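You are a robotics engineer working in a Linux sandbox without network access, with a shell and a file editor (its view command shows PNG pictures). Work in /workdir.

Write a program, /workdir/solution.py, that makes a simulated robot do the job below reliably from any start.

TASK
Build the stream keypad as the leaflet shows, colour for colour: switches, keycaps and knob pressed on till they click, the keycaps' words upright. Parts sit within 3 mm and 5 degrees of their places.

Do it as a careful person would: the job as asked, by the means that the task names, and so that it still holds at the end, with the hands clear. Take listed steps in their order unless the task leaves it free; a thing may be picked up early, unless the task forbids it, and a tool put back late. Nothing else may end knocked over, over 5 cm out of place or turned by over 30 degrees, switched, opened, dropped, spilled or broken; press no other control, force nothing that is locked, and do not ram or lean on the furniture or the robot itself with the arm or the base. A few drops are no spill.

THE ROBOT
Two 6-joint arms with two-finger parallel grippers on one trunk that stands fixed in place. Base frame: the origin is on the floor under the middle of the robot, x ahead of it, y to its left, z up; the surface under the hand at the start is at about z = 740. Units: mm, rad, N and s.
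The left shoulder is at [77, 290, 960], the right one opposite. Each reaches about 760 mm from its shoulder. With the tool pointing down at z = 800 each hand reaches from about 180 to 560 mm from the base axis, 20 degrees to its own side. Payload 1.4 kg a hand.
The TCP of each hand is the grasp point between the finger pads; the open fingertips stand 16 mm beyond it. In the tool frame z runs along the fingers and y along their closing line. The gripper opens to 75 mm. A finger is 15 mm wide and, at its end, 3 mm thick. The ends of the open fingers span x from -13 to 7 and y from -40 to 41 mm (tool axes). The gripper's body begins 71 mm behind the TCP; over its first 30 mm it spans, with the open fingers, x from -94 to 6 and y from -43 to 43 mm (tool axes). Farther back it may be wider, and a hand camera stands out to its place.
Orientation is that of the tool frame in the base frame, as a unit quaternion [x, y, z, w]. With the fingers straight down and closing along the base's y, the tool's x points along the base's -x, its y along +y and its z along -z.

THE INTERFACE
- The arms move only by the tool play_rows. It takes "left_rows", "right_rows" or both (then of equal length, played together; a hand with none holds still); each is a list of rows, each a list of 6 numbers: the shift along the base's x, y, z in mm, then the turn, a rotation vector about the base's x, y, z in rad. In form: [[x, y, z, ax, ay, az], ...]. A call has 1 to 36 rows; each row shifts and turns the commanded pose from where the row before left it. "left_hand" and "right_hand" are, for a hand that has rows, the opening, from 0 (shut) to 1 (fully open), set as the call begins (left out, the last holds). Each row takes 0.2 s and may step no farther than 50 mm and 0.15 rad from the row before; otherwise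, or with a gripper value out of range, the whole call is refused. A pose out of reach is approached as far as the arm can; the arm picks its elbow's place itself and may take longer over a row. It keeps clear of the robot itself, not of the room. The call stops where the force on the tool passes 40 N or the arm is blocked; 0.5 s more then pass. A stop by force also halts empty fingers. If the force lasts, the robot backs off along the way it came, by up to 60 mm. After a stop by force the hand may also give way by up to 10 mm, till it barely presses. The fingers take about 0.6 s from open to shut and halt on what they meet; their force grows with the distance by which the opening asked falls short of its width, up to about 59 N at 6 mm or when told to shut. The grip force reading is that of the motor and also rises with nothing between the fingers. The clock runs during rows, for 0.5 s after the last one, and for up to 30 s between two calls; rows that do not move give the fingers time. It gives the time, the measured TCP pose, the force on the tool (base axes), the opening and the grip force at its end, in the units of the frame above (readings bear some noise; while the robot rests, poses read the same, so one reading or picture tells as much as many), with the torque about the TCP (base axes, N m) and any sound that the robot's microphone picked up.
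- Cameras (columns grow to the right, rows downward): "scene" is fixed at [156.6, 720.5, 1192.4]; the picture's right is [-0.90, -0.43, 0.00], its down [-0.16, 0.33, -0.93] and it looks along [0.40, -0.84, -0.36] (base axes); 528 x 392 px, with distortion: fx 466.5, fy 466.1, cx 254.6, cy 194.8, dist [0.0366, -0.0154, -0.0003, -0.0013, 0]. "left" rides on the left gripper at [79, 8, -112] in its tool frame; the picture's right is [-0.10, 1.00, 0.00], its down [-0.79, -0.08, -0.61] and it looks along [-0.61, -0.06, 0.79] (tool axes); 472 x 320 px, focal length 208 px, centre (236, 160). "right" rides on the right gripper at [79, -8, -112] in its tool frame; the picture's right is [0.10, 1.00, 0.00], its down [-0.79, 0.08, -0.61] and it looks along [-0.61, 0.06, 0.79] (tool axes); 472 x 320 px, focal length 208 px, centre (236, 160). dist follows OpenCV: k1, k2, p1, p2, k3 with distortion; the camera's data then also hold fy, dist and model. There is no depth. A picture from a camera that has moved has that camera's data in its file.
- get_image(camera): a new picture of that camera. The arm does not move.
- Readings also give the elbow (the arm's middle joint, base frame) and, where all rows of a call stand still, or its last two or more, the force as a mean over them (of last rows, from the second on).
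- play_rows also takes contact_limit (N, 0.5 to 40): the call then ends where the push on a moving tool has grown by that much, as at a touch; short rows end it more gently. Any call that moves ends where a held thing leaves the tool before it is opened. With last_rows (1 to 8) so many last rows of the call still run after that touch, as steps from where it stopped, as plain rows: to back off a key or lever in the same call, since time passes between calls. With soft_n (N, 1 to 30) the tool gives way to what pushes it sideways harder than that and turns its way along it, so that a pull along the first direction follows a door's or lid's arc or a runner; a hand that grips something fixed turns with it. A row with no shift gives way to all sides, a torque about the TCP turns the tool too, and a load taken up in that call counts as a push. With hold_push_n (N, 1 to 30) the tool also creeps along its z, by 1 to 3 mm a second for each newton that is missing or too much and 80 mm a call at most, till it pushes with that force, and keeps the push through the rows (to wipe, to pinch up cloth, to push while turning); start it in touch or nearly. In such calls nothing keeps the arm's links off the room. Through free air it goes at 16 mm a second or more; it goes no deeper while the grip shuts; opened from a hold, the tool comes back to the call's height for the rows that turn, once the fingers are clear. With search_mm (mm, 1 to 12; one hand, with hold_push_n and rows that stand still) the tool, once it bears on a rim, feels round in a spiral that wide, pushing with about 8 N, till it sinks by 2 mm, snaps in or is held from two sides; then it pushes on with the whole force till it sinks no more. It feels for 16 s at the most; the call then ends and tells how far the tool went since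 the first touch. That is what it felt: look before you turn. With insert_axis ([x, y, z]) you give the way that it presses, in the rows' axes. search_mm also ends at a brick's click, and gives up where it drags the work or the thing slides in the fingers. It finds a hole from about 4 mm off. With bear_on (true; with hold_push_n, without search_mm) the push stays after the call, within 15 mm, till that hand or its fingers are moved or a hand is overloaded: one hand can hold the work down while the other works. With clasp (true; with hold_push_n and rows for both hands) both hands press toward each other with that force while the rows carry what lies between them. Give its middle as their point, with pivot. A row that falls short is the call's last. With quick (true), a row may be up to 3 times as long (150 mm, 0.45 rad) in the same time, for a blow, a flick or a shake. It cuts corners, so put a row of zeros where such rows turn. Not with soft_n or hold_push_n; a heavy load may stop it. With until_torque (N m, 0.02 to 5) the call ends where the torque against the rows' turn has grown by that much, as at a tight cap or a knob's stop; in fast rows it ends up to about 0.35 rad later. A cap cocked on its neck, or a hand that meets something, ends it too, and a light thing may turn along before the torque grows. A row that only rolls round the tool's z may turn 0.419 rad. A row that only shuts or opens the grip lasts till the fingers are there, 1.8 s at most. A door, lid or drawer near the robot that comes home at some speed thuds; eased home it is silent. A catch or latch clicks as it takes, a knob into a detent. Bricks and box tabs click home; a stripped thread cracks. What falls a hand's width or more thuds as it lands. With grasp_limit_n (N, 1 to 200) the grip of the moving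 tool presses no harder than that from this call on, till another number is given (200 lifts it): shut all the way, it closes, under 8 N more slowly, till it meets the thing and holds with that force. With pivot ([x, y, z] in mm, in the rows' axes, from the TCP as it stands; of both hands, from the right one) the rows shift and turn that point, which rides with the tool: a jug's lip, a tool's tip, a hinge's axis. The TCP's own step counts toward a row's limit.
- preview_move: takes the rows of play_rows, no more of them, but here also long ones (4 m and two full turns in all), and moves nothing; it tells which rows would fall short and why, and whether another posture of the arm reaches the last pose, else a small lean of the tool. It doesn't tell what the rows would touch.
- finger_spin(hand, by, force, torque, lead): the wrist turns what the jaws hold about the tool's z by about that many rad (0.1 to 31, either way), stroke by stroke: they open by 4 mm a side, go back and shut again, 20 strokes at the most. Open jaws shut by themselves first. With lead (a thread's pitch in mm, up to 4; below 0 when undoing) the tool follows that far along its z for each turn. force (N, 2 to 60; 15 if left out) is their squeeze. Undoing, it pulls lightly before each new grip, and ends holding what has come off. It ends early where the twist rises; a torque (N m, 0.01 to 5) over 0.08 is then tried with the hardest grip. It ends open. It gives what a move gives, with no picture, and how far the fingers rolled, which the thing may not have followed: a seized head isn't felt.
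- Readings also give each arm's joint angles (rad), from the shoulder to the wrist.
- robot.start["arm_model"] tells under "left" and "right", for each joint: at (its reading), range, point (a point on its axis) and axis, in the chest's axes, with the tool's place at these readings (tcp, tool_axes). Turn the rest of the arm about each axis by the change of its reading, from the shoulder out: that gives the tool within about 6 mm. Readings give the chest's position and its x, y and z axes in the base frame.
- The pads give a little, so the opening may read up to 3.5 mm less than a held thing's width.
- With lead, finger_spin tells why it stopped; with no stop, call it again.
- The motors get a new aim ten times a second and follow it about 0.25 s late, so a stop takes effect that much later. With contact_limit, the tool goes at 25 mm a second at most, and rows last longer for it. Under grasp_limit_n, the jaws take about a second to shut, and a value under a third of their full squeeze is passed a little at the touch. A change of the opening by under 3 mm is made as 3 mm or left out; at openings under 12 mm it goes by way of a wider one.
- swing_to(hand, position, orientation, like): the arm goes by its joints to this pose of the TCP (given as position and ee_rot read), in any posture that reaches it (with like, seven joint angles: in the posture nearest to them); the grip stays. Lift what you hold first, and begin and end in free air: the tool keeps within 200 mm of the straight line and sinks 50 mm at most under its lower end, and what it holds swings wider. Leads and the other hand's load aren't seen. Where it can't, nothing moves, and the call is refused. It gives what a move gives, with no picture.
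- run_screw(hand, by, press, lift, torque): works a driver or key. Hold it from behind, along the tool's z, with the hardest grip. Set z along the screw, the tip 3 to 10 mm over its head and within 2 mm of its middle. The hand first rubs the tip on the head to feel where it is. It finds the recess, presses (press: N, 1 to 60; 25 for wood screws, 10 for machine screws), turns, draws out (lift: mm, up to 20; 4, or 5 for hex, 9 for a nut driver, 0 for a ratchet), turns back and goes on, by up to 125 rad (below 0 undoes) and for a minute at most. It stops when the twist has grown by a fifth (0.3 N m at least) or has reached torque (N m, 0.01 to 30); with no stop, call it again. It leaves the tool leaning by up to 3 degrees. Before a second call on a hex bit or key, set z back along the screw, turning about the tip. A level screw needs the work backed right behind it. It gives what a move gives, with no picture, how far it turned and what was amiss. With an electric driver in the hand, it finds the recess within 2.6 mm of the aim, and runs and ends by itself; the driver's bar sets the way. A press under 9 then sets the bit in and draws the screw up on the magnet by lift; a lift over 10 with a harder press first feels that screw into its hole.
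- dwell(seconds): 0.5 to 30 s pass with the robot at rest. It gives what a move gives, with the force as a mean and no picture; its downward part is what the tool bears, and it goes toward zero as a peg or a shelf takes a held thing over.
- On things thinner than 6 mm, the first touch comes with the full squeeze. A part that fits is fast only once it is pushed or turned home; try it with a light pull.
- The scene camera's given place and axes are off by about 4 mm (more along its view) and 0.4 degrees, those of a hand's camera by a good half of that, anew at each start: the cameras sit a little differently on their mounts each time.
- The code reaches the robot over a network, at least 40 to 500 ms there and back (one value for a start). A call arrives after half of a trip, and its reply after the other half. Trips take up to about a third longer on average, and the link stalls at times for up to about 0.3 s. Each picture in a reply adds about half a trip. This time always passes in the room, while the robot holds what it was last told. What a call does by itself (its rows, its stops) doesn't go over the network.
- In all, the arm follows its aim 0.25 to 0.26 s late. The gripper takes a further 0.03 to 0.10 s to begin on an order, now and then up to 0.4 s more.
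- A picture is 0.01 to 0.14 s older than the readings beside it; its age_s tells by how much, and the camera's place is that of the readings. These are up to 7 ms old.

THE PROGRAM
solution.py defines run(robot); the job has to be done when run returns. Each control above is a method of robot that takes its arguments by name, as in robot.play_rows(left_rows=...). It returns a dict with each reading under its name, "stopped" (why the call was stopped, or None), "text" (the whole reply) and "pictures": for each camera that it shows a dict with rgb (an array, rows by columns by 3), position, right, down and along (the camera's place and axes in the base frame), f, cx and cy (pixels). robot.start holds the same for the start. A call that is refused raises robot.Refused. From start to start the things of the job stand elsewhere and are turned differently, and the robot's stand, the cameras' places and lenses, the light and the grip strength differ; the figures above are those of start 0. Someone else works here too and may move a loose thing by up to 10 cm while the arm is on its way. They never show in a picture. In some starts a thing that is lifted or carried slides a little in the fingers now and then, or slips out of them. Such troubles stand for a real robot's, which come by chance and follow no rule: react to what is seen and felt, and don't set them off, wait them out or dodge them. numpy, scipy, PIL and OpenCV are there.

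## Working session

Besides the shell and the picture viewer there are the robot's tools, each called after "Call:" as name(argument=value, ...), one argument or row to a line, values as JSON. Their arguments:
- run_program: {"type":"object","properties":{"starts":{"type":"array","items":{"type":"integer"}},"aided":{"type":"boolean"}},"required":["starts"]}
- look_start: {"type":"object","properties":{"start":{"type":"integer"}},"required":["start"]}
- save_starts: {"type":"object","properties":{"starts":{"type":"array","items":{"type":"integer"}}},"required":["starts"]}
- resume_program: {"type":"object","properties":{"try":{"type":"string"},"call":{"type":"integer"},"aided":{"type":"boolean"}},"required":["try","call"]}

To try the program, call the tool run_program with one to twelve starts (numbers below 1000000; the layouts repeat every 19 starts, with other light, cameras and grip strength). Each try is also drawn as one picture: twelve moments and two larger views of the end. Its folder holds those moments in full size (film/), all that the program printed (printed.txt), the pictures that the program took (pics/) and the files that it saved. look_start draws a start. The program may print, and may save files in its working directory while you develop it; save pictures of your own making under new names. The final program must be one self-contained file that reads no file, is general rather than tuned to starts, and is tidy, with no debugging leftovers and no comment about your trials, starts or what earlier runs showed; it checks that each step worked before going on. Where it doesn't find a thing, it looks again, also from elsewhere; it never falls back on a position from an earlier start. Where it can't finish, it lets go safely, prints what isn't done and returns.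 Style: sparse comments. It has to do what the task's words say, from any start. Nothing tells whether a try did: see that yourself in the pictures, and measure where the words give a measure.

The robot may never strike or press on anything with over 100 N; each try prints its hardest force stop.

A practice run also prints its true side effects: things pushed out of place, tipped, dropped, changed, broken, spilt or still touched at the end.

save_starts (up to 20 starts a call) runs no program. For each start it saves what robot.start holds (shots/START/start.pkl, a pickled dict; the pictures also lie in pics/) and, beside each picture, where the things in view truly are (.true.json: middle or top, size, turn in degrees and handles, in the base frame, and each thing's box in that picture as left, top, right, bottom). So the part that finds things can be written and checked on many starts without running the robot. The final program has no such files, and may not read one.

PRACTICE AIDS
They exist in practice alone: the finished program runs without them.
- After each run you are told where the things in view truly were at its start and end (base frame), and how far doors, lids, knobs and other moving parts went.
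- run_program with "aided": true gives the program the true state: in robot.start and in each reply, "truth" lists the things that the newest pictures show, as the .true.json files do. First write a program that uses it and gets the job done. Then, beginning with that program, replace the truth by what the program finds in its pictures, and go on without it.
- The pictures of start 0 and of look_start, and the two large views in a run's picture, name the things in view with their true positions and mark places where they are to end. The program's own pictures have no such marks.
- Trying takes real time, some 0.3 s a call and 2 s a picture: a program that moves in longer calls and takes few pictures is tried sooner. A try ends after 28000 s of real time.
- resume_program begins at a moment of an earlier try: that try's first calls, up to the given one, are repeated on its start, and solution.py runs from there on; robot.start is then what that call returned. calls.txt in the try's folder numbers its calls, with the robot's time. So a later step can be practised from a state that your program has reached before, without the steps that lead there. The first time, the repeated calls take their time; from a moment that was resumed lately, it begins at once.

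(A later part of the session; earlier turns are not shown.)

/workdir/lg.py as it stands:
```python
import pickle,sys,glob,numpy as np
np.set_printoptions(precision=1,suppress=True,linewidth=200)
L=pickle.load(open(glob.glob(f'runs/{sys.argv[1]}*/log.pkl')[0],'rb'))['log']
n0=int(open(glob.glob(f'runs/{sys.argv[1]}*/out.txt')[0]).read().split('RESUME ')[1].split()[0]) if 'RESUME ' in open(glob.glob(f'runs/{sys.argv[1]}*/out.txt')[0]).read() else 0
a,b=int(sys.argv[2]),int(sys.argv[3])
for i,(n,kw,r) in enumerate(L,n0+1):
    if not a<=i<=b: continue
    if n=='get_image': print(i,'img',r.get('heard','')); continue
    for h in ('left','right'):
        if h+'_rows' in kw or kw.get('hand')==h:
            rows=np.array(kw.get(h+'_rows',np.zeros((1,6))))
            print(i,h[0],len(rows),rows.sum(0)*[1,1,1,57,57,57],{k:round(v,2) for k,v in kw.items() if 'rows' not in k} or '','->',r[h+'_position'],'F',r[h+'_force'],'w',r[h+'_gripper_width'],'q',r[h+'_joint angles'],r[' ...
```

```bash
cd /workdir && sed -n '351,376p;545,612p' runs/048_start20/out.txt | cut -c1-240; python3 lg.py 048_start20 724 729 | cut -c1-330; python3 lg.py 048_start20 484 489 | cut -c1-330
```

```text
471 CKPT orangeswitch 471 cpu 70
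473   seen white keycap left [443.7 159.2 740. ] areas [281.] gains [1284.] margin 107 [ 1.8 -0.   0.1  0. ] | ERR [1.1 0.8 0.5] dyaw 1 tilt 0/0
475   seen white keycap left [443.5 159.1 740. ] areas [282. 249.] gains [1288. 1132.] margin 185 [ 3.6 -0.   0.1  0. ] | ERR [1.1 0.9 0.5] dyaw 1 tilt 0/0
475   lost teal [383.  45. 740.]
475 plan white keycap cost 6.2 left via rest opening 27.5 hold [-1.3  0.  21. ] tool z [ 0.4 -0.2 -0.9] yaw -22
477   track [0.1 0.  0. ] 0.3 area 188 gain 1009 [1.5 0.  0.1 0. ] [(269, 236), (54, 53)] | ERR [1.2 1.  0.5] dyaw 1 tilt 0/0
477     sighted [-0.1 -0.   0. ]
479   track [0.3 0.  0. ] -0.3 area 160 gain 862 [1.8 0.  0.  0. ] [(227, 195), (48, 43)] | ERR [1.4 1.1 0.5] dyaw 1 tilt 0/0
479     sighted [-0.2 -0.   0. ]
479   hover 24 [ 3.7 -1.2  2.5] [-0.2 -0.2  2. ]
481   track [0.1 0.1 0. ] -0.8 area 147 gain 717 [1.6 0.  0.  0. ] [(208, 179), (43, 36)] | ERR [1.3 1.1 0.5] dyaw -0 tilt 0/0
481     sighted [-0.1 -0.   0. ]
481   hover 18 [ 1.7 -0.5  0.7] [-0.1  0.   2.3]
483   track [ 0.2 -0.   0. ] 0.1 area 147 gain 783 [ 1.8  0.   0.  -0. ] [(207, 174), (40, 34)] | ERR [1.4 1.1 0.5] dyaw 0 tilt 0/0
483     sighted [-0.1  0.   0. ]
483   hover 18 [ 0.4 -0.6  0.4] [-0.4  0.1  2.4]
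484   at part [0.7 0.  0.6] [0.7 0.  1.2]
485   gripped 16.5 [-0.3 -0.3  3. ]
486   track [0.5 0.2 0. ] -0.7 area 109 gain 305 [0. 0. 0. 0.] [(180, 154), (13, 11)] | ERR [ 1.9  1.3 -0.5] dyaw 1 tilt 0/0
486     sighted [-0.1  0.   0. ]
486   hold [ 0.2 -0.3 21.3] planned [-1.3  0.  21. ] turn [0.3 0.4 0.6] {'board': (180, 154), 'case': (13, 11)}
486   lost white [444.2 159.4 740. ]
487 STOP left stopped in row 4 (left hand): the held thing left the tool; the commanded pose is now the measured one [ 0.5  0.5 -1.4]
487 TROUBLE something slipped out of the left hand ['    return all(self.answer(self.robot.play_rows(**{self.name + "_rows": rows[i:i + 36]}, **options))', '    raise Trouble("something slipped out of the %s hand" % self.name)']
490   search white [446. 162.   0.]
492   noted white [443. 153.   0.] 0.79
675 CKPT redkeycap 675 cpu 109
677   seen blue keycap left [446.3 331.8 740. ] areas [301.] gains [1217.] margin 198 [2.1 0.  0.9 0. ] | ERR [1.4 1.  0.5] dyaw -1 tilt 0/0
679   seen blue keycap left [446.5 332.1 740. ] areas [307. 336.] gains [1246. 1186.] margin 226 [4.3 0.  1.9 0. ] | ERR [1.2 0.8 0.5] dyaw -0 tilt 0/0
679   lost blue [434. 312. 740.]
679 plan blue keycap cost 6.0 left via rest opening 27.5 hold [-3.  -0.  20.2] tool z [ 0.3 -0.  -1. ] yaw -2
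681   track [0.1 0.3 0. ] 0.4 area 207 gain 1079 [1.6 0.  1.4 0. ] [(126, 123), (34, 27)] | ERR [1.3 1.  0.5] dyaw -0 tilt 0/0
681     sighted [-0.1 -0.1  0. ]
683   track [-0.   0.3  0. ] 0.0 area 137 gain 992 [ 1.6 -0.   1.1 -0. ] [(91, 90), (25, 18)] | ERR [1.3 1.2 0.5] dyaw -0 tilt 0/0
683     sighted [-0.  -0.2  0. ]
683   hover 24 [2.1 0.  1.1] [ 1.5 -0.2  1.1]
685   track [0.2 0.1 0. ] 0.2 area 114 gain 948 [ 1.6  0.   1.2 -0. ] [(82, 79), (19, 12)] | ERR [1.5 1.2 0.5] dyaw 0 tilt 0/0
685     sighted [-0.2 -0.1  0. ]
685   hover 18 [0.6 0.2 0.3] [ 1.4 -0.3  2. ]
686   at part [-0.8  1.  -0.3] [-0.4  0.2  1.1]
687   gripped 16.7 [-0.4 -0.5  2.9]
688   track [0.6 0.6 0. ] -0.3 area 88 gain 508 [1.2 0.  0.8 0. ] [(51, 51), (7, 6)] | ERR [ 2.   1.7 -0.5] dyaw -0 tilt 0/0
688     sighted [-0.4 -0.   0. ]
688   hold [-3.5  0.2 20.2] planned [-3.  -0.  20.2] turn [-0.  -0.1  0.1] {'board': (51, 51), 'case': (7, 6)}
688   lost blue [446.8 333.1 740. ]
689 STOP left stopped in row 4 (left hand): the held thing left the tool; the commanded pose is now the measured one [-0.5  0.2 -1.6]
689 TROUBLE something slipped out of the left hand ['    return all(self.answer(self.robot.play_rows(**{self.name + "_rows": rows[i:i + 36]}, **options))', '    raise Trouble("something slipped out of the %s hand" % self.name)']
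692   search blue [449. 336.   0.]
694   lost yellow [413. 246. 740.]
694   noted blue [446. 333.   0.] 0.64
696   seen blue keycap left [446.8 332.2 740. ] areas [299.] gains [1196.] margin 225 [2.4 0.  0.9 0. ] | ERR [1.5 0.8 0.5] dyaw -0 tilt 0/0
698   seen blue keycap left [446.8 332.2 740. ] areas [302. 330.] gains [1206. 1172.] margin 235 [ 4.6  0.   1.8 -0. ] | ERR [1.4 0.6 0.5] dyaw -1 tilt 0/0
698 plan blue keycap cost 6.1 left via rest opening 27.5 hold [-1.3 -0.  21. ] tool z [ 0.4 -0.  -0.9] yaw -2
700   track [0.1 0.2 0. ] -1.2 area 180 gain 1024 [1.8 0.  1.3 0. ] [(198, 158), (25, 18)] | ERR [1.5 0.9 0.5] dyaw -2 tilt 0/0
700     sighted [-0.1 -0.1  0. ]
702   track [0.3 0.4 0. ] 1.2 area 131 gain 938 [1.7 0.  1.2 0. ] [(132, 119), (21, 15)] | ERR [1.7 1.2 0.5] dyaw -1 tilt 0/0
702     sighted [-0.2 -0.2  0. ]
702   hover 24 [ 1.2 -1.   0.6] [-0.5 -0.3  1.9]
704   track [0.4 0.3 0. ] 1.3 area 109 gain 917 [1.5 0.  1.  0. ] [(123, 97), (19, 12)] | ERR [1.9 1.3 0.5] dyaw 1 tilt 0/0
704     sighted [-0.3 -0.2  0. ]
704   hover 18 [ 0.5 -0.4  0.5] [-0.1 -0.4  1.6]
705   at part [ 0.1  0.7 -0.2] [ 0.6 -1.1  1.9]
706   gripped 16.7 [ 0.  -0.5  3.8]
707   track [0.1 0.8 0. ] -0.2 area 89 gain 689 [0. 0. 0. 0.] [(78, 67), (11, 6)] | ERR [ 1.8  1.8 -0.5] dyaw -0 tilt 0/0
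707     sighted [-0.1 -0.   0. ]
707   hold [-0.7  0.4 20.3] planned [-1.3 -0.  21. ] turn [ 0.  -0.   0.2] {'board': (78, 67), 'case': (11, 6)}
707   lost blue [447.1 333.4 740. ]
708 STOP left stopped in row 4 (left hand): the held thing left the tool; the commanded pose is now the measured one [-1.   0.7  0.6]
708 TROUBLE something slipped out of the left hand ['    return all(self.answer(self.robot.play_rows(**{self.name + "_rows": rows[i:i + 36]}, **options))', '    raise Trouble("something slipped out of the %s hand" % self.name)']
711   search blue [449. 336.   0.]
713   noted blue [443. 330.   0.] 0.65
715   seen blue keycap left [443.3 329.7 740. ] areas [297.] gains [1268.] margin 217 [ 2.3 -0.   0.8  0. ] | ERR [0.9 1.2 0.5] dyaw -0 tilt 0/0
717   seen blue keycap left [443.3 329.5 740. ] areas [306. 341.] gains [1316. 1270.] margin 221 [ 4.3 -0.   1.8 -0. ] | ERR [0.8 0.9 0.5] dyaw -0 tilt 0/0
717 plan blue keycap cost 5.5 left via rest opening 27.5 hold [-1.1  0.  19.6] tool z [ 0.3  0.  -1. ] yaw 2
719   track [0.1 0.2 0. ] 0.4 area 199 gain 1108 [ 1.8 -0.   1.3 -0. ] [(131, 119), (33, 26)] | ERR [0.9 1.1 0.5] dyaw 0 tilt 0/0
719     sighted [-0.1 -0.1  0. ]
721   track [0.1 0.3 0. ] 0.2 area 131 gain 999 [1.6 0.  1.2 0. ] [(91, 85), (23, 14)] | ERR [0.9 1.3 0.5] dyaw 0 tilt 0/0
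721     sighted [-0.  -0.2  0. ]
721   hover 24 [-0.7 -0.5  0.1] [-0.3  0.1  2.6]
723   track [0.1 0.2 0. ] 0.1 area 121 gain 962 [ 1.6 -0.   1.  -0. ] [(83, 79), (20, 12)] | ERR [1.  1.4 0.5] dyaw 1 tilt 0/0
723     sighted [-0.1 -0.1  0. ]
723   hover 18 [-0.4 -0.5 -0. ] [-0.1 -0.8  1. ]
724   at part [ 0.5 -0.1  0.4] [ 0.5 -0.6  1.6]
725   gripped 16.7 [ 0.1 -0.5  3.1]
726   track [ 0.8 -0.3  0. ] -0.2 area 99 gain 550 [ 1.1 -0.   0.8 -0. ] [(60, 57), (8, 4)] | ERR [ 1.7  0.9 -0.5] dyaw -1 tilt 0/0
726     sighted [-0.4 -0.   0. ]
726   hold [-1.1  0.3 19.6] planned [-1.1  0.  19.6] turn [0.  0.2 0.1] {'board': (60, 57), 'case': (8, 4)}
726   lost blue [443.7 329.5 740. ]
727 STOP left stopped in row 3 (left hand): the force on the tool passed its limit at 229 N (the readings are from after the stop); the commanded pose is now the measured one [ 1.1 -0.1  0. ]
727 TROUBLE something slipped out of the left hand ['    return all(self.answer(self.robot.play_rows(**{self.name + "_rows": rows[i:i + 36]}, **options))', '    raise Trouble("something slipped out of the %s hand" % self.name)']
730   search blue [446. 330.   0.]
732   noted blue [434. 360.   0.] 0.74
734   seen blue keycap left [435.9 360.6 740. ] areas [303.] gains [1361.] margin 222 [ 2.1 -0.   0.9 -0. ] | ERR [0.7 1.  0.5] dyaw -0 tilt 0/0
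736   seen blue keycap left [436.  360.4 740. ] areas [299. 332.] gains [1342. 1240.] margin 224 [ 4.1 -0.   1.8 -0. ] | ERR [0.7 0.7 0.5] dyaw 0 tilt 0/0
724 l 13 [ -0.2   0.2 -17.7  -0.1  -0.1   0. ]  -> [442.7, 325.0, 760.5] F [0.5, -0.6, 1.6] w 27.5 q [-0.072, 0.597, 0.0, 1.986, 0.237, 1.566, 0.04]  
725 l 4 [0. 0. 0. 0. 0. 0.] {'left_hand': 0.0} -> [442.2, 325.1, 759.9] F [-0.6, 0.7, 4.9] w 16.7 q [-0.072, 0.599, 0.0, 1.988, 0.236, 1.567, 0.04]  
726 img 
727 l 9 [10.1 -3.4 43.9  0.7 -2.2  0. ]  -> [437.4, 323.5, 774.3] F [1.1, -0.1, 0.0] w 0.0 q [-0.068, 0.559, 0.0, 1.976, 0.309, 1.566, 0.038] stopped in row 3 (left hand): the force on the tool passed its limit at 229 N (the readings are from after the stop); the commanded pose is now the measured one 
728 l 4 [0. 0. 0. 0. 0. 0.] {'left_hand': 0.08} -> [433.1, 323.5, 774.0] F [-1.0, -0.6, 0.2] w 5.9 q [-0.07, 0.559, 0.0, 1.976, 0.326, 1.566, 0.038]  
729 l 8 [ 0.3  1.  34.7 -0.7 -0.3  0.6]  -> [424.5, 324.2, 796.6] F [0.0, 0.0, -2.4] w 5.9 q [-0.073, 0.497, 0.0, 1.96, 0.431, 1.564, 0.038]  
484 l 13 [ -0.4   0.4 -17.7  -0.1   0.    0.1]  -> [438.8, 156.0, 762.8] F [0.7, 0.0, 1.2] w 27.8 q [0.351, 0.578, 0.0, 2.049, 0.049, 1.548, 0.024]  
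485 l 4 [0. 0. 0. 0. 0. 0.] {'left_hand': 0.0} -> [439.2, 155.9, 762.7] F [-0.2, -1.0, 3.4] w 16.5 q [0.351, 0.579, 0.0, 2.051, 0.047, 1.548, 0.024]  
486 img 
487 l 9 [ 7.7 -6.9 45.  -0.4 -2.1  0.2]  -> [439.0, 154.6, 777.4] F [0.5, 0.5, -1.4] w 0.0 q [0.354, 0.538, 0.0, 2.042, 0.094, 1.552, 0.028] stopped in row 4 (left hand): the held thing left the tool; the commanded pose is now the measured one 
488 l 4 [0. 0. 0. 0. 0. 0.] {'left_hand': 0.08} -> [438.5, 155.4, 776.8] F [0.5, -0.2, -0.5] w 5.9 q [0.354, 0.539, 0.0, 2.042, 0.096, 1.552, 0.026]  
489 l 8 [ 3.4  0.9 34.9 -0.6 -0.5  0.7]  -> [435.2, 158.0, 798.4] F [-0.8, 0.2, -1.9] w 5.9 q [0.349, 0.476, 0.0, 2.026, 0.185, 1.55, 0.028]  
```

```bash
cd /workdir && cat src/plan.py src/scout.py
```

```text
class Planner:
    """Chooses arms, grips and resting places by their clearance and by how easily the arms reach them."""
    LEANS = np.array([-30, -20, -10, 0, 9, 17, 25, 33, 41, 49]) * DEG
    VARIANTS = sorted((0.12 * abs(shift) + 0.25 * rise + 0.15 * (10 - spare), shift, rise, spare)
                      for shift in (0, -2, 2, -4, 4, -6) for rise in (0, 1.5, 3) for spare in (10, 7, 5))

    def __init__(self, bench):
        self.bench, self.reserved, self.chance = bench, [], np.random.default_rng(0)

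    def crowding(self, p, R, opening, blocks, wanted=4.0):
        points = gripper_points(round(opening)) @ R.T + p
        low = (points[:, 2] - self.bench.ground(points)).min()
        return 0.15 * max(wanted - gap(points, blocks), 0) ** 2 + 3 * max(1.7 - low, 0) ** 2

    def holds(self, part):
        """The ways to take a part, each with its cost, its opening and the tool's slant against the part's axis."""
        solid, blocks = part.solid, self.bench.blocks(part)
        for turn in range(solid.sides):
            own = part.R @ rot(UP * turn * 2 * np.pi / solid.sides)
            across = own[:, 1]
            down = unit(across * across[2] - UP)
            for lean in self.LEANS if abs(across[2]) < 0.6 else ():
                R = np.c_[np.cross(across, down), across, down] @ rot([0, -lean, 0])
                slant, best = np.arctan2(R[:, 2] @ own[:, 0], -R[:, 2] @ own[:, 2]), (9, None, None)
                for cost, shift, rise, spare in self.VARIANTS:
                    if cost >= best[0]:
                        break
                    tip = [np.clip(4.5 * slant, -2, 2) + shift, 0, solid.low + 5.9 * np.sin(min(abs(slant), 0.5)) + rise]
                    p, opening = part.p + own @ tip - R[:, 2] * TIP, 2 * solid.half + spare
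                    cost += self.crowding(p, R, opening, blocks) + 2 * across[2] ** 2
                    best = min(best, (cost, p, opening), key=lambda option: option[0])
                if best[1] is not None:
                    yield best[0], Hold((best[1], R), part.p, part.R, solid.points), best[2], slant

    def fitting(self, arm, part, hold):
        """The cost of mounting a part straight from this hold, and the part's turn on the case."""
        solid, best = part.solid, (np.inf, None)
        seat, axes = self.bench.on_case(SEATS[part.colour, solid], 0, solid.seat)
        for turn in np.arange(1 if solid is KEYCAP else solid.sides) * 2 * np.pi / solid.sides:
            p, R = hold.tool(seat, axes @ rot(UP * turn))
            if R[1, 1] > 0.7 and R[2, 2] < -0.75 and R[0, 2] > -0.1:
                cost = arm.effort(p, R) + max(arm.radius(seat) - 470, 0) / 90 + abs(R[0, 2] - 0.3)
                if cost < best[0] and solid is not SWITCH:
                    q = arm.joints(p, R, arm.seed(p))
                    cost += 0.8 * (26 - arm.bear(26, q, q)[0])
                best = min(best, (cost, turn), key=lambda option: option[0])
        return best

    def spots(self, part, fitter):
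        """Free places to put a part down, with their costs."""
        blocks, out = self.bench.blocks(part), []
        for x, y in product(range(280, 600, 20), range(-320, 321, 20)):
            spot = np.array([x, y, 0.0])
            spot[2] = self.bench.ground(spot)
            room = min(gap(spot[None] + 3 * UP, group) for group in [blocks] + self.reserved)
            if room > 28:
                out.append((abs(fitter.radius(spot) - 390) / 120 + max(335 - x, 0) / 20 + max(45 - room, 0) / 20
                            + np.linalg.norm(spot - part.p) / 400, spot))
        return sorted(out, key=lambda option: option[0])[:90]

    def resting(self, arm, part, hold):
        """The cost and the tool's pose for putting a held part down so that it can best be taken again."""
        seat, axes = self.bench.on_case(SEATS[part.colour, part.solid])
        fitter, tries = min(self.bench.arms, key=lambda other: other.radius(seat)), []
        for lean, (price, spot) in product(self.LEANS, self.spots(part, fitter)):
            own = tool_axes(0, lean) @ hold.R
            tilt = np.arccos(np.clip(own[2, 2], -1, 1))
            if tilt < 35 * DEG:
                price, ahead = price + tilt / 0.4, heading(own[:, 1] * np.sign(axes[0, 1]))
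            elif abs(tilt - 90 * DEG) < 20 * DEG:
                price, ahead = price + 5 + abs(own[2, 2]) * 2, heading(-own[:, 2])
            else:
                continue
            for turn in np.arange(-105, 106, 15) * DEG if arm.radius(spot) < 500 + 250 * lean else ():
                yaw = arm.bearing(spot) + turn
                off = abs(wrap(yaw + ahead - fitter.bearing(spot))) * (part.solid is KEYCAP or tilt > 1)
                tries.append((price + 0.15 * abs(turn) + 0.3 * off + 2 * max(off - 0.7, 0), spot, yaw, lean))
        blocks, best = self.bench.blocks(part), (np.inf, None)
        for cost, spot, yaw, lean in sorted(tries, key=lambda option: option[0])[:500]:
            if cost > best[0] - 0.3:
                break
            R = tool_axes(yaw, lean)
            points = hold.points @ R.T
            p = spot - [*points.mean(0)[:2], points[:, 2].min()]
            cost += self.crowding(p, R, 2 * part.solid.half + 8, blocks)
            if cost < best[0]:
                best = min(best, (cost + arm.effort(p, R), (p, R)), key=lambda option: option[0])
        return best

    def taking(self, part, direct):
        """The arm, hold and opening for a part, and whether it can go straight onto the case from there."""
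        straight, by_rest = [], []
        for cost, hold, opening, slant in self.holds(part):
            left = max(slant - 45 * DEG, -25 * DEG - slant, 0)
            backward = part.solid is KEYCAP and hold.R[0, 1] * self.bench.on_case(0)[1][0, 1] > 0.5
            for arm in self.bench.arms:
                total = cost + arm.effort(*hold.tool(part.p, part.R)) + min(part.tries, 4) * self.chance.uniform(0, 0.5)
                if total < np.inf:
                    fitting = self.fitting(arm, part, hold)[0] if direct else np.inf
                    straight.append((total + fitting, arm, hold, opening, True))
                    hint = min(left / 0.4, 5) + backward + 0.5 * abs(np.clip(slant, -0.5, 0.8) - 0.3)
                    by_rest.append((total + hint, total, arm, hold, opening))
        options = [option for option in straight if option[0] < np.inf]
        if min((option[0] for option in options), default=np.inf) > 2.5:
            for _, total, arm, hold, opening in sorted(by_rest, key=lambda option: option[0])[:6]:
                options.append((total + 2.5 + self.resting(arm, part, hold)[0], arm, hold, opening, False))
        best = min(options, key=lambda option: option[0], default=[np.inf])
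        if best[0] == np.inf:
            raise Trouble("no grip reaches the %s %s" % (part.colour, part.solid.name))
        dbg("plan", part.colour, part.solid.name, "cost %.1f" % best[0], best[1].name, "direct" if best[4] else "via rest", "opening", best[3], "hold", best[2].p, "tool z", best[2].tool(part.p, part.R)[1][:, 2], "yaw %.0f" % (heading(best[2].tool(part.p, part.R)[1][:, 1]) / DEG - 90))
        return best[1:]

    def pressing(self, top):
        """The arm and pose for pushing down on a point with the fingertips."""
        options = []
        for arm, turn, lean in product(self.bench.arms, (0, -np.pi / 2, np.pi / 2), np.arange(0, 36, 5) * DEG):
            R = tool_axes(wrap(2 * self.bench.belief["case"][2] + np.pi) / 2 + turn, lean)
            p = top - R @ [min(30 * lean, 5.9), 0, TIP]
            cost = arm.effort(p, R) + arm.radius(top) / 100 + 2 * lean + 0.3 * abs(turn) + 0.3 * arm.parked
            options.append((cost + self.chance.uniform(0, 0.2), arm, p, R))
        return min(options, key=lambda option: option[0])[1:]

    def post_grip(self, arm, goal):
        """How an arm best takes the shaft or a pin on its side of the case, to draw the case to the goal."""
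        bench, options = self.bench, []
        centre, axes = bench.on_case(0)
        blocks = bench.blocks("case")
        for u, lean, turn in product((*PINS, SHAFT), np.arange(15, 53, 3) * DEG, (0, -0.2)):
            post = bench.on_case(u, 0, 4 if u == SHAFT else 2.3)[0]
            if (post - centre)[1] * arm.side > 0:
                yaw = arm.bearing(post) * (1 + turn)
                R = tool_axes(yaw, lean)
                p = post - rot(UP * yaw) @ [np.clip(4 * (0.8 - lean), 0, 2), 0, 0] - R @ [5.9, 0, TIP]
                hold = Hold((p, R), centre, axes, box(0, 0, 1, 1, 0, 1))
                ends = (p, R), hold.tool(frame(goal)[1] + CASE_TOP * UP, frame(goal)[0])
                options.append((sum(arm.effort(*end) + self.crowding(*end, 24, blocks) for end in ends)
                                + lean - 0.3 * (u == SHAFT), hold))
        cost, hold = min(options, key=lambda option: option[0])
        dbg("post grip", arm.name, "cost %.1f" % cost, hold.tool(centre, axes)[0], "lean %.0f" % (np.arccos(-hold.R[2, 2]) / DEG))
        if cost == np.inf:
            raise Trouble("the %s arm does not reach the case" % arm.name)
        return hold

    def plate_grip(self, p, axes):
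        """The arm, hold and opening for the plate at this pose, and whether that is its middle web."""
        bench, options = self.bench, []
        seat, seat_axes = bench.on_case(ROW)
        seat_axes = facing(seat_axes)
        blocks, depth = bench.blocks("plate"), 4.3
        for arm, u, lean in product(bench.arms, (0, -76.5, 76.5), np.arange(26, 54, 3) * DEG):
            R = axes @ tool_axes(np.pi / 2, lean)
            corner = p + axes @ [u, depth * (np.tan(lean) - 1 / np.tan(lean)) / 2, PLATE[2] - depth]
            tool = corner - R @ [5.9, 0, TIP], R
            hold = Hold(tool, p, axes, PLATE_BOX)
            cost = arm.effort(*tool) + lean + 8 * max(lean - 44 * DEG, 0) + 0.15 * max(-gap(gripper_points(30) @ R.T + tool[0] + 3 * UP, blocks), 0) ** 2
            cost += 3 if u else arm.effort(*hold.tool(seat, seat_axes)) + 20 * max(lean - 38 * DEG, 0)
            options.append((cost, arm, hold, 31 if u else 21, u == 0))
        best = min(options, key=lambda option: option[0])
        dbg("plate grip", best[1].name, "cost %.1f" % best[0], best[4], "lean %.0f" % (np.arccos(-best[2].R[2, 2]) / DEG))
        if best[0] == np.inf:
            raise Trouble("no arm reaches the plate")
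        return best[1:]

    def viewpoint(self, point, views):
        """The arm and pose from which to see a point from close by, and from another side than in these views."""
        blocks, options = self.bench.blocks(), []
        for arm, turn, lean in product(self.bench.arms, np.arange(-80, 81, 20) * DEG, np.array((0, 10, 20, 30, 40, 49)) * DEG):
            R = tool_axes(arm.bearing(point) + turn, lean)
            sight, points = R @ [-0.21, 0, 0.978], gripper_points(60) @ R.T
            eye = R @ arm.mount_at
            distance = (eye[2] - points[:, 2].min() + 18) / -sight[2]
            while gap(points + point - sight * distance - eye, blocks) < 12 or stand_gap(point - sight * distance - eye, R) < 10:
                distance += 5
            cost = distance / -sight[2] / 40 + 1.5 * abs(lean - 0.35) + 0.2 * abs(turn) + 0.5 * arm.parked
            cost += max(-arm.side * point[1], 0) / 100
            cost += sum(3 * max(0.55 - np.linalg.norm(sight - unit(point - view.at)), 0) for view in views)
            options.append((cost, arm, point - sight * distance - eye, R))
        best = (np.inf,)
        for cost, arm, p, R in sorted(options, key=lambda option: option[0]):
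            if cost < best[0]:
                best = min(best, (cost + arm.effort(p, R), arm, p, R), key=lambda option: option[0])
        if best[0] == np.inf:
            raise Trouble("no camera gets near %s" % np.round(point))
        return best[1:]


TURNS = np.diag([0, 0, 0, 0.2, 0.2, 0.2])[3:]


class Scout:
    """Finds the small parts by their colours, and their kinds and poses by fitting their solids."""
    CELL = 3.0
    GRID = np.moveaxis(np.mgrid[170:800:CELL, -480:480:CELL, 0:1], 0, -1)[:, :, 0]

    def __init__(self, bench, plan):
        self.bench, self.plan, self.empty, self.last, self.anyhow = bench, plan, [], {}, False

    def solids(self, colour):
        return [solid for other, solid in SEATS if other == colour and (colour, solid) not in self.bench.mounted]

    def distances(self, point):
        return np.linalg.norm((self.GRID - point)[..., :2], axis=-1)

    def lookalikes(self, view, colour, grow):
        """Where a picture has this colour but no loose part: on the plate, the circuit board or a mounted part."""
        bench = self.bench
        hulls = [points for (other, _), points in zip(bench.mounted, bench.hulls(loose=False)) if other == colour]
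        for v, half in (((-15.5, 2), (15.5, 2)) if bench.seated else ((0, 17.5),)) * (colour == "green"):
            hulls.append(placed(box(ROW, v, 87.5, half, CASE_TOP, CASE_TOP + 1), bench.belief["case"]))
        brass = cover(view, bench.plate_hull() * (colour in ("yellow", "orange")), grow)
        if colour == "orange":
            brass[cv2.cvtColor(cv2.blur(view.image, (3, 3)), cv2.COLOR_RGB2HSV)[..., 0] < 26] = 0
        return brass | cover(view, hulls, grow)

    def patch(self, view, colour, middle):
        return Patch(view, colour, middle, view.fingers | self.lookalikes(view, colour, 1), 18)

    def evidence(self, view, colour, grid):
        """How much each point of a grid looks like a part of this colour, and how well the view shows it."""
        bench, b = self.bench, self.bench.belief
        hulls = bench.hulls(loose=False)
        if colour in ("white", "yellow", "orange"):
            hulls += bench.rim_hulls()
        if colour == "white":
            hulls += bench.case_hull() + bench.plate_hull()
        points = grid + UP * (bench.ground(grid) + 8)[..., None]
        pixels = view.pixel(points)
        known = (sample(view.gripper, pixels) == 0) & (pixels > 0).all(-1) & (pixels < view.size - 1).all(-1)
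        known &= ((points - view.at) @ view.axes[:, 2] > 30) & (grid[..., 0] < b["board"][0] + 190)
        free = sample(cover(view, hulls, 2) | self.lookalikes(view, colour, 2), pixels) == 0
        if colour == "white":
            light = np.log(sample(view.image.min(2), pixels) + 8)
            ground = cv2.morphologyEx(light, cv2.MORPH_OPEN, np.ones((11, 11)))
            vivid = sample(np.ptp(view.image, axis=2) / (view.image.max(2) + 8), pixels) * free > 0.38
            score = np.clip((light - ground - 0.12) / 0.2, 0, 1) * (cv2.dilate(np.uint8(vivid), np.ones((7, 7))) == 0)
        else:
            score = sample(tinted(view.image, colour).astype(np.float32), pixels)
            free &= cv2.dilate(np.uint8(cv2.blur(score * free, (25, 25)) > 0.42), np.ones((25, 25))) == 0
        score, known = (score * known * free).astype(np.float32), known.astype(np.float32)
        inner = cv2.blur(score, (5, 5))
        outer = (cv2.blur(score, (17, 17)) * 17 ** 2 - cv2.blur(score, (11, 11)) * 11 ** 2) / (17 ** 2 - 11 ** 2)
        near = np.minimum(220 / np.linalg.norm(points - view.at, axis=-1), 1.2) ** 3
        return inner - 2 * outer, cv2.blur(known, (5, 5)) ** 3 * near

    def survey(self, views, colour, grid):
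        scores, weights = np.array([self.evidence(view, colour, grid) for view in views]).swapaxes(0, 1)
        return (scores * weights).sum(0) / (weights.sum(0) + 0.05), weights.sum(0)

    def note(self, views, skip=None):
        """Brings the list of loose parts up to date with these pictures, and gives how well they show the bench."""
        bench, seen = self.bench, 0
        for colour in filter(self.solids, ("white", *HUES)):
            score, seen = self.survey(views, colour, self.GRID)
            for part in [part for part in bench.loose if part.colour == colour]:
                near = self.distances(part.middle()) < 14
                if part is not skip and colour != "white" and near.any() and seen[near].min() > 0.5:
                    peak = np.where(near, score, -1).argmax()
                    part.p[:2] += (self.GRID.reshape(-1, 3)[peak] - part.middle())[:2] * (not part.known)
                    if score.flat[peak] < 0.05:
                        self.lose(part)
                        continue
                score[self.distances(part.middle()) < 24] = 0
            for other, point in self.empty:
                score[self.distances(point) < 18 * (other == colour)] = 0
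            while True:
                held = [arm.hold.part for arm in bench.arms if arm.hold and arm.hold.part]
                missing = len(self.solids(colour)) > sum(part.colour == colour for part in bench.loose + held)
                if score.max() < (0.15 if missing else 1 if colour == "white" else 0.45):
                    break
                spot = self.GRID.reshape(-1, 3)[score.argmax()]
                bench.loose.append(Part(colour, spot + UP * bench.ground(spot)))
                dbg("  noted", colour, spot, "%.2f" % score.max())
                score[self.distances(spot) < 24] = 0
        return seen

    def lose(self, part):
        dbg("  lost", part.colour, part.p)
        self.last[part.colour] = part.p
        if part in self.bench.loose:
            self.bench.loose.remove(part)

    def find(self, colour, solid):
        """A loose part with its pose. Where it is missing, looks first round its last place and then all over."""
        bench, seen = self.bench, 0
        for _ in range(16):
            parts = [part for part in bench.loose if part.colour == colour and (part.solid is solid or not part.known)]
            for part in sorted(parts, key=lambda part: not part.known):
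                if self.inspect(part) and part.solid is solid:
                    return part
            reach = np.minimum(*(self.distances(arm.kin.point[0]) for arm in bench.arms))
            odds = 0.03 + np.exp(-(self.distances(self.last.get(colour, np.array([400, 0, 0]))) / 120) ** 2)
            odds *= np.exp(-3 * seen) * (reach < 640) * (self.GRID[..., 0] > 220)
            point = self.GRID.reshape(-1, 3)[np.where(reach < 600, cv2.blur(odds, (40, 40)), 0).argmax()]
            dbg("  search", colour, point)
            seen = seen + self.note([bench.overview(point + UP * MAT)])
        self.empty, self.anyhow = [], self.anyhow or colour == "white"
        for part in bench.loose:
            part.known &= part.colour != colour
        raise Trouble("the %s %s is not to be seen" % (colour, solid.name))

    def inspect(self, part):
        """Looks at a part from close by till its kind and pose are clear, and tells whether it is there at all."""
        bench, views = self.bench, []
        while len(views) < 5:
            arm, p, R = self.plan.viewpoint(part.middle(), views)
            bench.travel(arm, p, R, 60)
            views.append(bench.look(arm, (8, 5, 3, 2)))
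            best, *others = self.identify(part, views, self.solids(part.colour))
            rivals = [fit.merit for fit in others if fit.solid is not best.solid or fit.R[:, 2] @ best.R[:, 2] < 0.9]
            legible = best.solid is not KEYCAP or best.R[2, 2] < 0.97 or best.word[0] - best.word[1:].max() > 0.9
            dbg_fit(bench, part, views, best, rivals)
            blank = part.colour == "white" and len(views) > 2 and best.word[0] < 1.5 and not self.anyhow
            if best.areas[-1] < -60 or (len(views) > 1 and best.area < 0) or blank:
                self.empty.append((part.colour, part.middle()))
                self.lose(part)
                self.note(views[-1:])
                return False
            part.solid, (part.p, part.R), part.word = best.solid, best.poses[-1], best.word
            if len(views) > 1 and legible and best.merit > max(rivals, default=-np.inf) + 25:
                break
        part.known = True
        bench.belief.reset("part", part.middle()[:2], [20, 20])
        sight_part(bench.belief, views[-1], part.middle())
        self.note(views, part)
        return True

    def track(self, part, view, hold=None):
        """Corrects a part's pose by one picture; fingers that have shut on it have turned and centred it."""
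        belief, middle, R, ways = self.bench.belief, part.middle(), part.R, TURNS[2:] / 2
        if hold:
            p, held = hold.thing(view.p, view.R)
            across = unit(view.R[:, 1] * [1, 1, 0])
            shift = across * ((p + held @ part.solid.middle - middle) @ across)
            middle = middle + shift
            belief.mean[belief.slot["part"]] += shift[:2]
            belief.fade("part", 1, 0.4 + 2 * np.abs(across[:2]))
            R, ways = rot(UP * rotvec(held @ R.T)[2]) @ R, [np.r_[3 * np.cross(across, UP), 0, 0, 0], np.r_[0, 0, 0, 0.01 * UP]]
        patch = self.patch(view, part.colour, middle)
        fit = Fit([patch], part.solid, middle, R, part.points()[:, 2].min(), ways, 0.3 if hold else 4).refine(5)
        if not hold:
            moved = Fit([patch], part.solid, middle, R, fit.floor, ways).align(10).refine(5)
            fit = max(fit, moved, key=lambda fit: fit.merit)
        dbg_track(self.bench, part, view, fit, hold)
        if not hold and (fit.gain[0] < 130 or (fit.area < -120 and fit.word[0] < 0.8)):
            self.lose(part)
            raise Trouble("the %s is no longer where it was" % part)
        part.p, part.R, part.word = fit.p, fit.R, part.word + fit.word
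        part.p = part.p + sight_part(belief, view, part.middle()) - part.middle()
        dbg("    sighted", part.p - fit.p)

    def locate(self, part, views, reach):
        """The likeliest middle of a part within this reach of where it was."""
        n = int(reach / self.CELL) + 12
        around = part.middle() * [1, 1, 0] + np.moveaxis(np.mgrid[-n:n + 1, -n:n + 1, 0:1], 0, -1)[:, :, 0] * self.CELL
        far = np.linalg.norm(around - around[n, n], axis=-1)
        score = cv2.GaussianBlur(self.survey(views, part.colour, around)[0], (0, 0), 1) - 0.3 * (far / reach) ** 2
        spot = around.reshape(-1, 3)[score.argmax()]
        return spot + UP * (self.bench.ground(spot) + 8)

    def by_word(self, patches, spot, floor):
        """The fit of an upright keycap that its word alone suggests."""
        p, tried = np.r_[spot[:2], floor], []
        for yaw in np.arange(0, 90, 7.5) * DEG:
            read = [read_word(patch.view, patch.colour, p, rot(UP * yaw), 36) for patch in patches]
            tried += [(sum(scores[k] for scores, _ in read), yaw + k * np.pi / 2, [(s[k], d[k]) for s, d in read]) for k in range(4)]
        _, yaw, found = max(tried, key=lambda t: t[0])
        fit = Fit(patches, KEYCAP, spot, rot(UP * yaw), floor, TURNS[2:]).align(8)
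        for i, (score, shift) in enumerate(found):
            fit.first[i] = spot + shift if score > 0.5 else fit.first[i]
        return fit

    def identify(self, part, views, solids):
        """The fits of these solids to the part, in all the ways it may lie, with the best first."""
        spot, fits = self.locate(part, views, 25), []
        floor = spot[2] - 8
        patches = [self.patch(view, part.colour, spot) for view in views]
        for solid in solids:
            tried = []
            for tilt in (*solid.rests, 0.55, 1.1, 2.5):
                for turn in np.arange(0, 2 * np.pi / (solid.sides if tilt in (0, np.pi) else 1), np.pi / (6 if tilt else 12)):
                    fit = Fit(patches, solid, spot, rot(UP * turn) @ rot([tilt, 0, 0]), floor, TURNS[2 * (tilt in solid.rests):])
                    fit.doubt = 0 if tilt == 0 else 10 + 5 * (tilt not in solid.rests) + 15 * (tilt > 2)
                    tried.append(fit.align(8))
            tried.sort(key=lambda fit: fit.doubt - fit.area)
            chosen = []
            for fit in tried:
                if all(other.axes[:, 2] @ fit.axes[:, 2] < 0.9 for other in chosen) and (len(chosen) < 4 or abs(fit.axes[2, 2]) > 0.99):
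                    chosen.append(fit)
            if solid is KEYCAP:
                chosen.append(self.by_word(patches, spot, floor))
            fits += [fit.turn_to_word().refine(3).turn_to_word().refine(3) for fit in chosen]
        return sorted(fits, key=lambda fit: -fit.merit)
```

```bash
cd /workdir && sed -n 1,75p src/solid.py; cat src/kin.py | sed -n 1,40p
```

```text
class Solid:
    """A stack of convex pieces about z, each given as rings of half width and height, with a socket underneath if
    none is grey. The fingers take it down to low above its bottom. Over the case, its bottom meets its seat's rim
    at entry and clicks home at seat, and it then stands up to top."""

    def __init__(self, name, sides, pieces, grey, rests, width, low, entry, seat, top):
        self.name, self.sides, self.width, self.low = name, sides, width, low
        self.entry, self.seat, self.top = entry, seat, top
        turns = (np.arange(sides) + 0.5) * 2 * np.pi / sides
        corner = np.c_[np.cos(turns), np.sin(turns)] / (np.cos(np.pi / 4) if sides == 4 else 1)
        points, self.faces, self.span, self.grey, i = [], [], [], [], np.arange(sides)
        for number, rings in enumerate(pieces):
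            first, n = len(points), len(self.faces)
            points += [(*(c * half), z) for half, z in rings for c in corner]
            self.faces += [first + i[::-1], first + sides * (len(rings) - 1) + i]
            for ring in range(first, first + sides * (len(rings) - 1), sides):
                self.faces += [ring + np.array([k, (k + 1) % sides, (k + 1) % sides + sides, k + sides]) for k in i]
            self.span += [(rings[0][1] + rings[-1][1]) / 2] * (len(self.faces) - n)
            self.grey += [number in grey] * (len(self.faces) - n)
        self.socket = None if grey else len(self.faces)
        self.word = len(self.faces) + 1 if name == "keycap" else None
        self.faces += [len(points) + i[::-1]] * (not grey) + self.faces[1:2] * (name == "keycap")
        points += [(*(c * 2.6), 0) for c in corner if not grey]
        for column in (self.span, self.grey):
            column += column[:1] * (len(self.faces) - len(column))
        self.points, self.span, self.grey = np.array(points), np.array(self.span), np.array(self.grey)
        self.rests = np.array(rests) * DEG
        a, b, c = (self.points[[f[k] for f in self.faces]] for k in range(3))
        self.normals = np.cross(b - a, c - b)
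        self.normals /= np.linalg.norm(self.normals, axis=1, keepdims=True) + 1e-9
        self.levels = (self.normals * a).sum(1)
        self.half, self.height = max(half for rings in pieces for half, _ in rings), self.points[:, 2].max()
        self.middle = UP * self.height / 2

    def showing(self, eye):
        """The faces that look toward eye, from the back to the front."""
        order = np.argsort(-np.abs(self.span - eye[2]), kind="stable")
        return order[(self.normals @ eye > self.levels)[order]]


SWITCH = Solid("switch", 4, [[(7, 0), (7, 4.8)], [(7.65, 4.8), (7.65, 5.6)], [(7.27, 5.6), (7.05, 11.6), (6.1, 12.3)],
                             [(3.4, 12.3), (3.4, 12.5)], [(1.3, 12.5), (1.3, 16.7)]], (0, 3), (0, 97), 14.2, 7.3, 5, 0, 12.3)
KEYCAP = Solid("keycap", 4, [[(8.75, 0), (7.45, 11)]], (), (0, 97, 180), 16.8, 3.2, 16.5, 12, 23)
KNOB = Solid("knob", 16, [[(11.3, 0), (11.3, 15.6), (10.4, 16.7)]], (), (0, 90, 180), 21.2, 6, 14, 2, 18.7)
LEAFLET = ([(c, SWITCH, u) for c, u in zip(("red", "yellow", "blue", "green", "purple", "orange"), SOCKETS)]
           + [(c, KEYCAP, u) for c, u in zip(("white", "green", "orange", "red", "blue", "yellow"), SOCKETS)]
           + [("teal", KNOB, SHAFT)])
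SEATS = {(colour, solid): u for colour, solid, u in LEAFLET}


HUES = {"red": 1, "orange": 21, "yellow": 45, "green": 135, "teal": 178, "blue": 221, "purple": 272}


def tinted(image, colour):
    """How clearly each pixel has one of the HUES, from 0 to 1."""
    hue, saturation, value = cv2.split(cv2.cvtColor(image, cv2.COLOR_RGB2HSV))
    off = np.abs((hue[..., None] - np.float32(list(HUES.values())) + 180) % 360 - 180)
    own = (off.argmin(-1) == list(HUES).index(colour)) & (off.min(-1) < 28)
    return own * np.clip((value * (saturation - 0.24) - 2) / (0.14 * value + 2), 0, 1)


class Part:
    """A small part: p is the middle of its bottom, and a keycap's word stands upright along its y."""

    def __init__(self, colour, p):
        self.colour, self.p, self.R, self.solid, self.known = colour, np.array(p, float), np.eye(3), KNOB, False
        self.word, self.tries = np.zeros(4), 0

    def __str__(self):
        return "%s %s" % (self.colour, self.solid.name)

    def middle(self):
        return self.p + self.R @ self.solid.middle
from contextlib import suppress
from functools import lru_cache
from itertools import product

import numpy as np
import cv2
from scipy.ndimage import gaussian_filter1d, maximum_filter1d
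from scipy.optimize import least_squares
from scipy.spatial.transform import Rotation

UP = np.array([0, 0, 1.0])
DEG = np.pi / 180


def rot(v):
    return cv2.Rodrigues(np.asarray(v, float))[0]


def rotvec(R):
    axis = np.array([R[2, 1] - R[1, 2], R[0, 2] - R[2, 0], R[1, 0] - R[0, 1]]) / 2
    sine, cosine = np.linalg.norm(axis), (np.trace(R) - 1) / 2
    return axis * np.arctan2(sine, cosine) / (sine + 1e-12) if cosine > -0.9 else Rotation.from_matrix(R).as_rotvec()


def wrap(angle):
    return (angle + np.pi) % (2 * np.pi) - np.pi


def heading(v):
    return np.arctan2(v[1], v[0])


def unit(v):
    return v / (np.linalg.norm(v) + 1e-12)


def tool_axes(yaw, lean=0.0):
    """Fingers down, camera toward the robot; then leaning away from the camera and turned about z."""
    return rot([0, 0, yaw]) @ rot([0, -lean, 0]) @ np.diag([-1.0, 1.0, -1.0])
```

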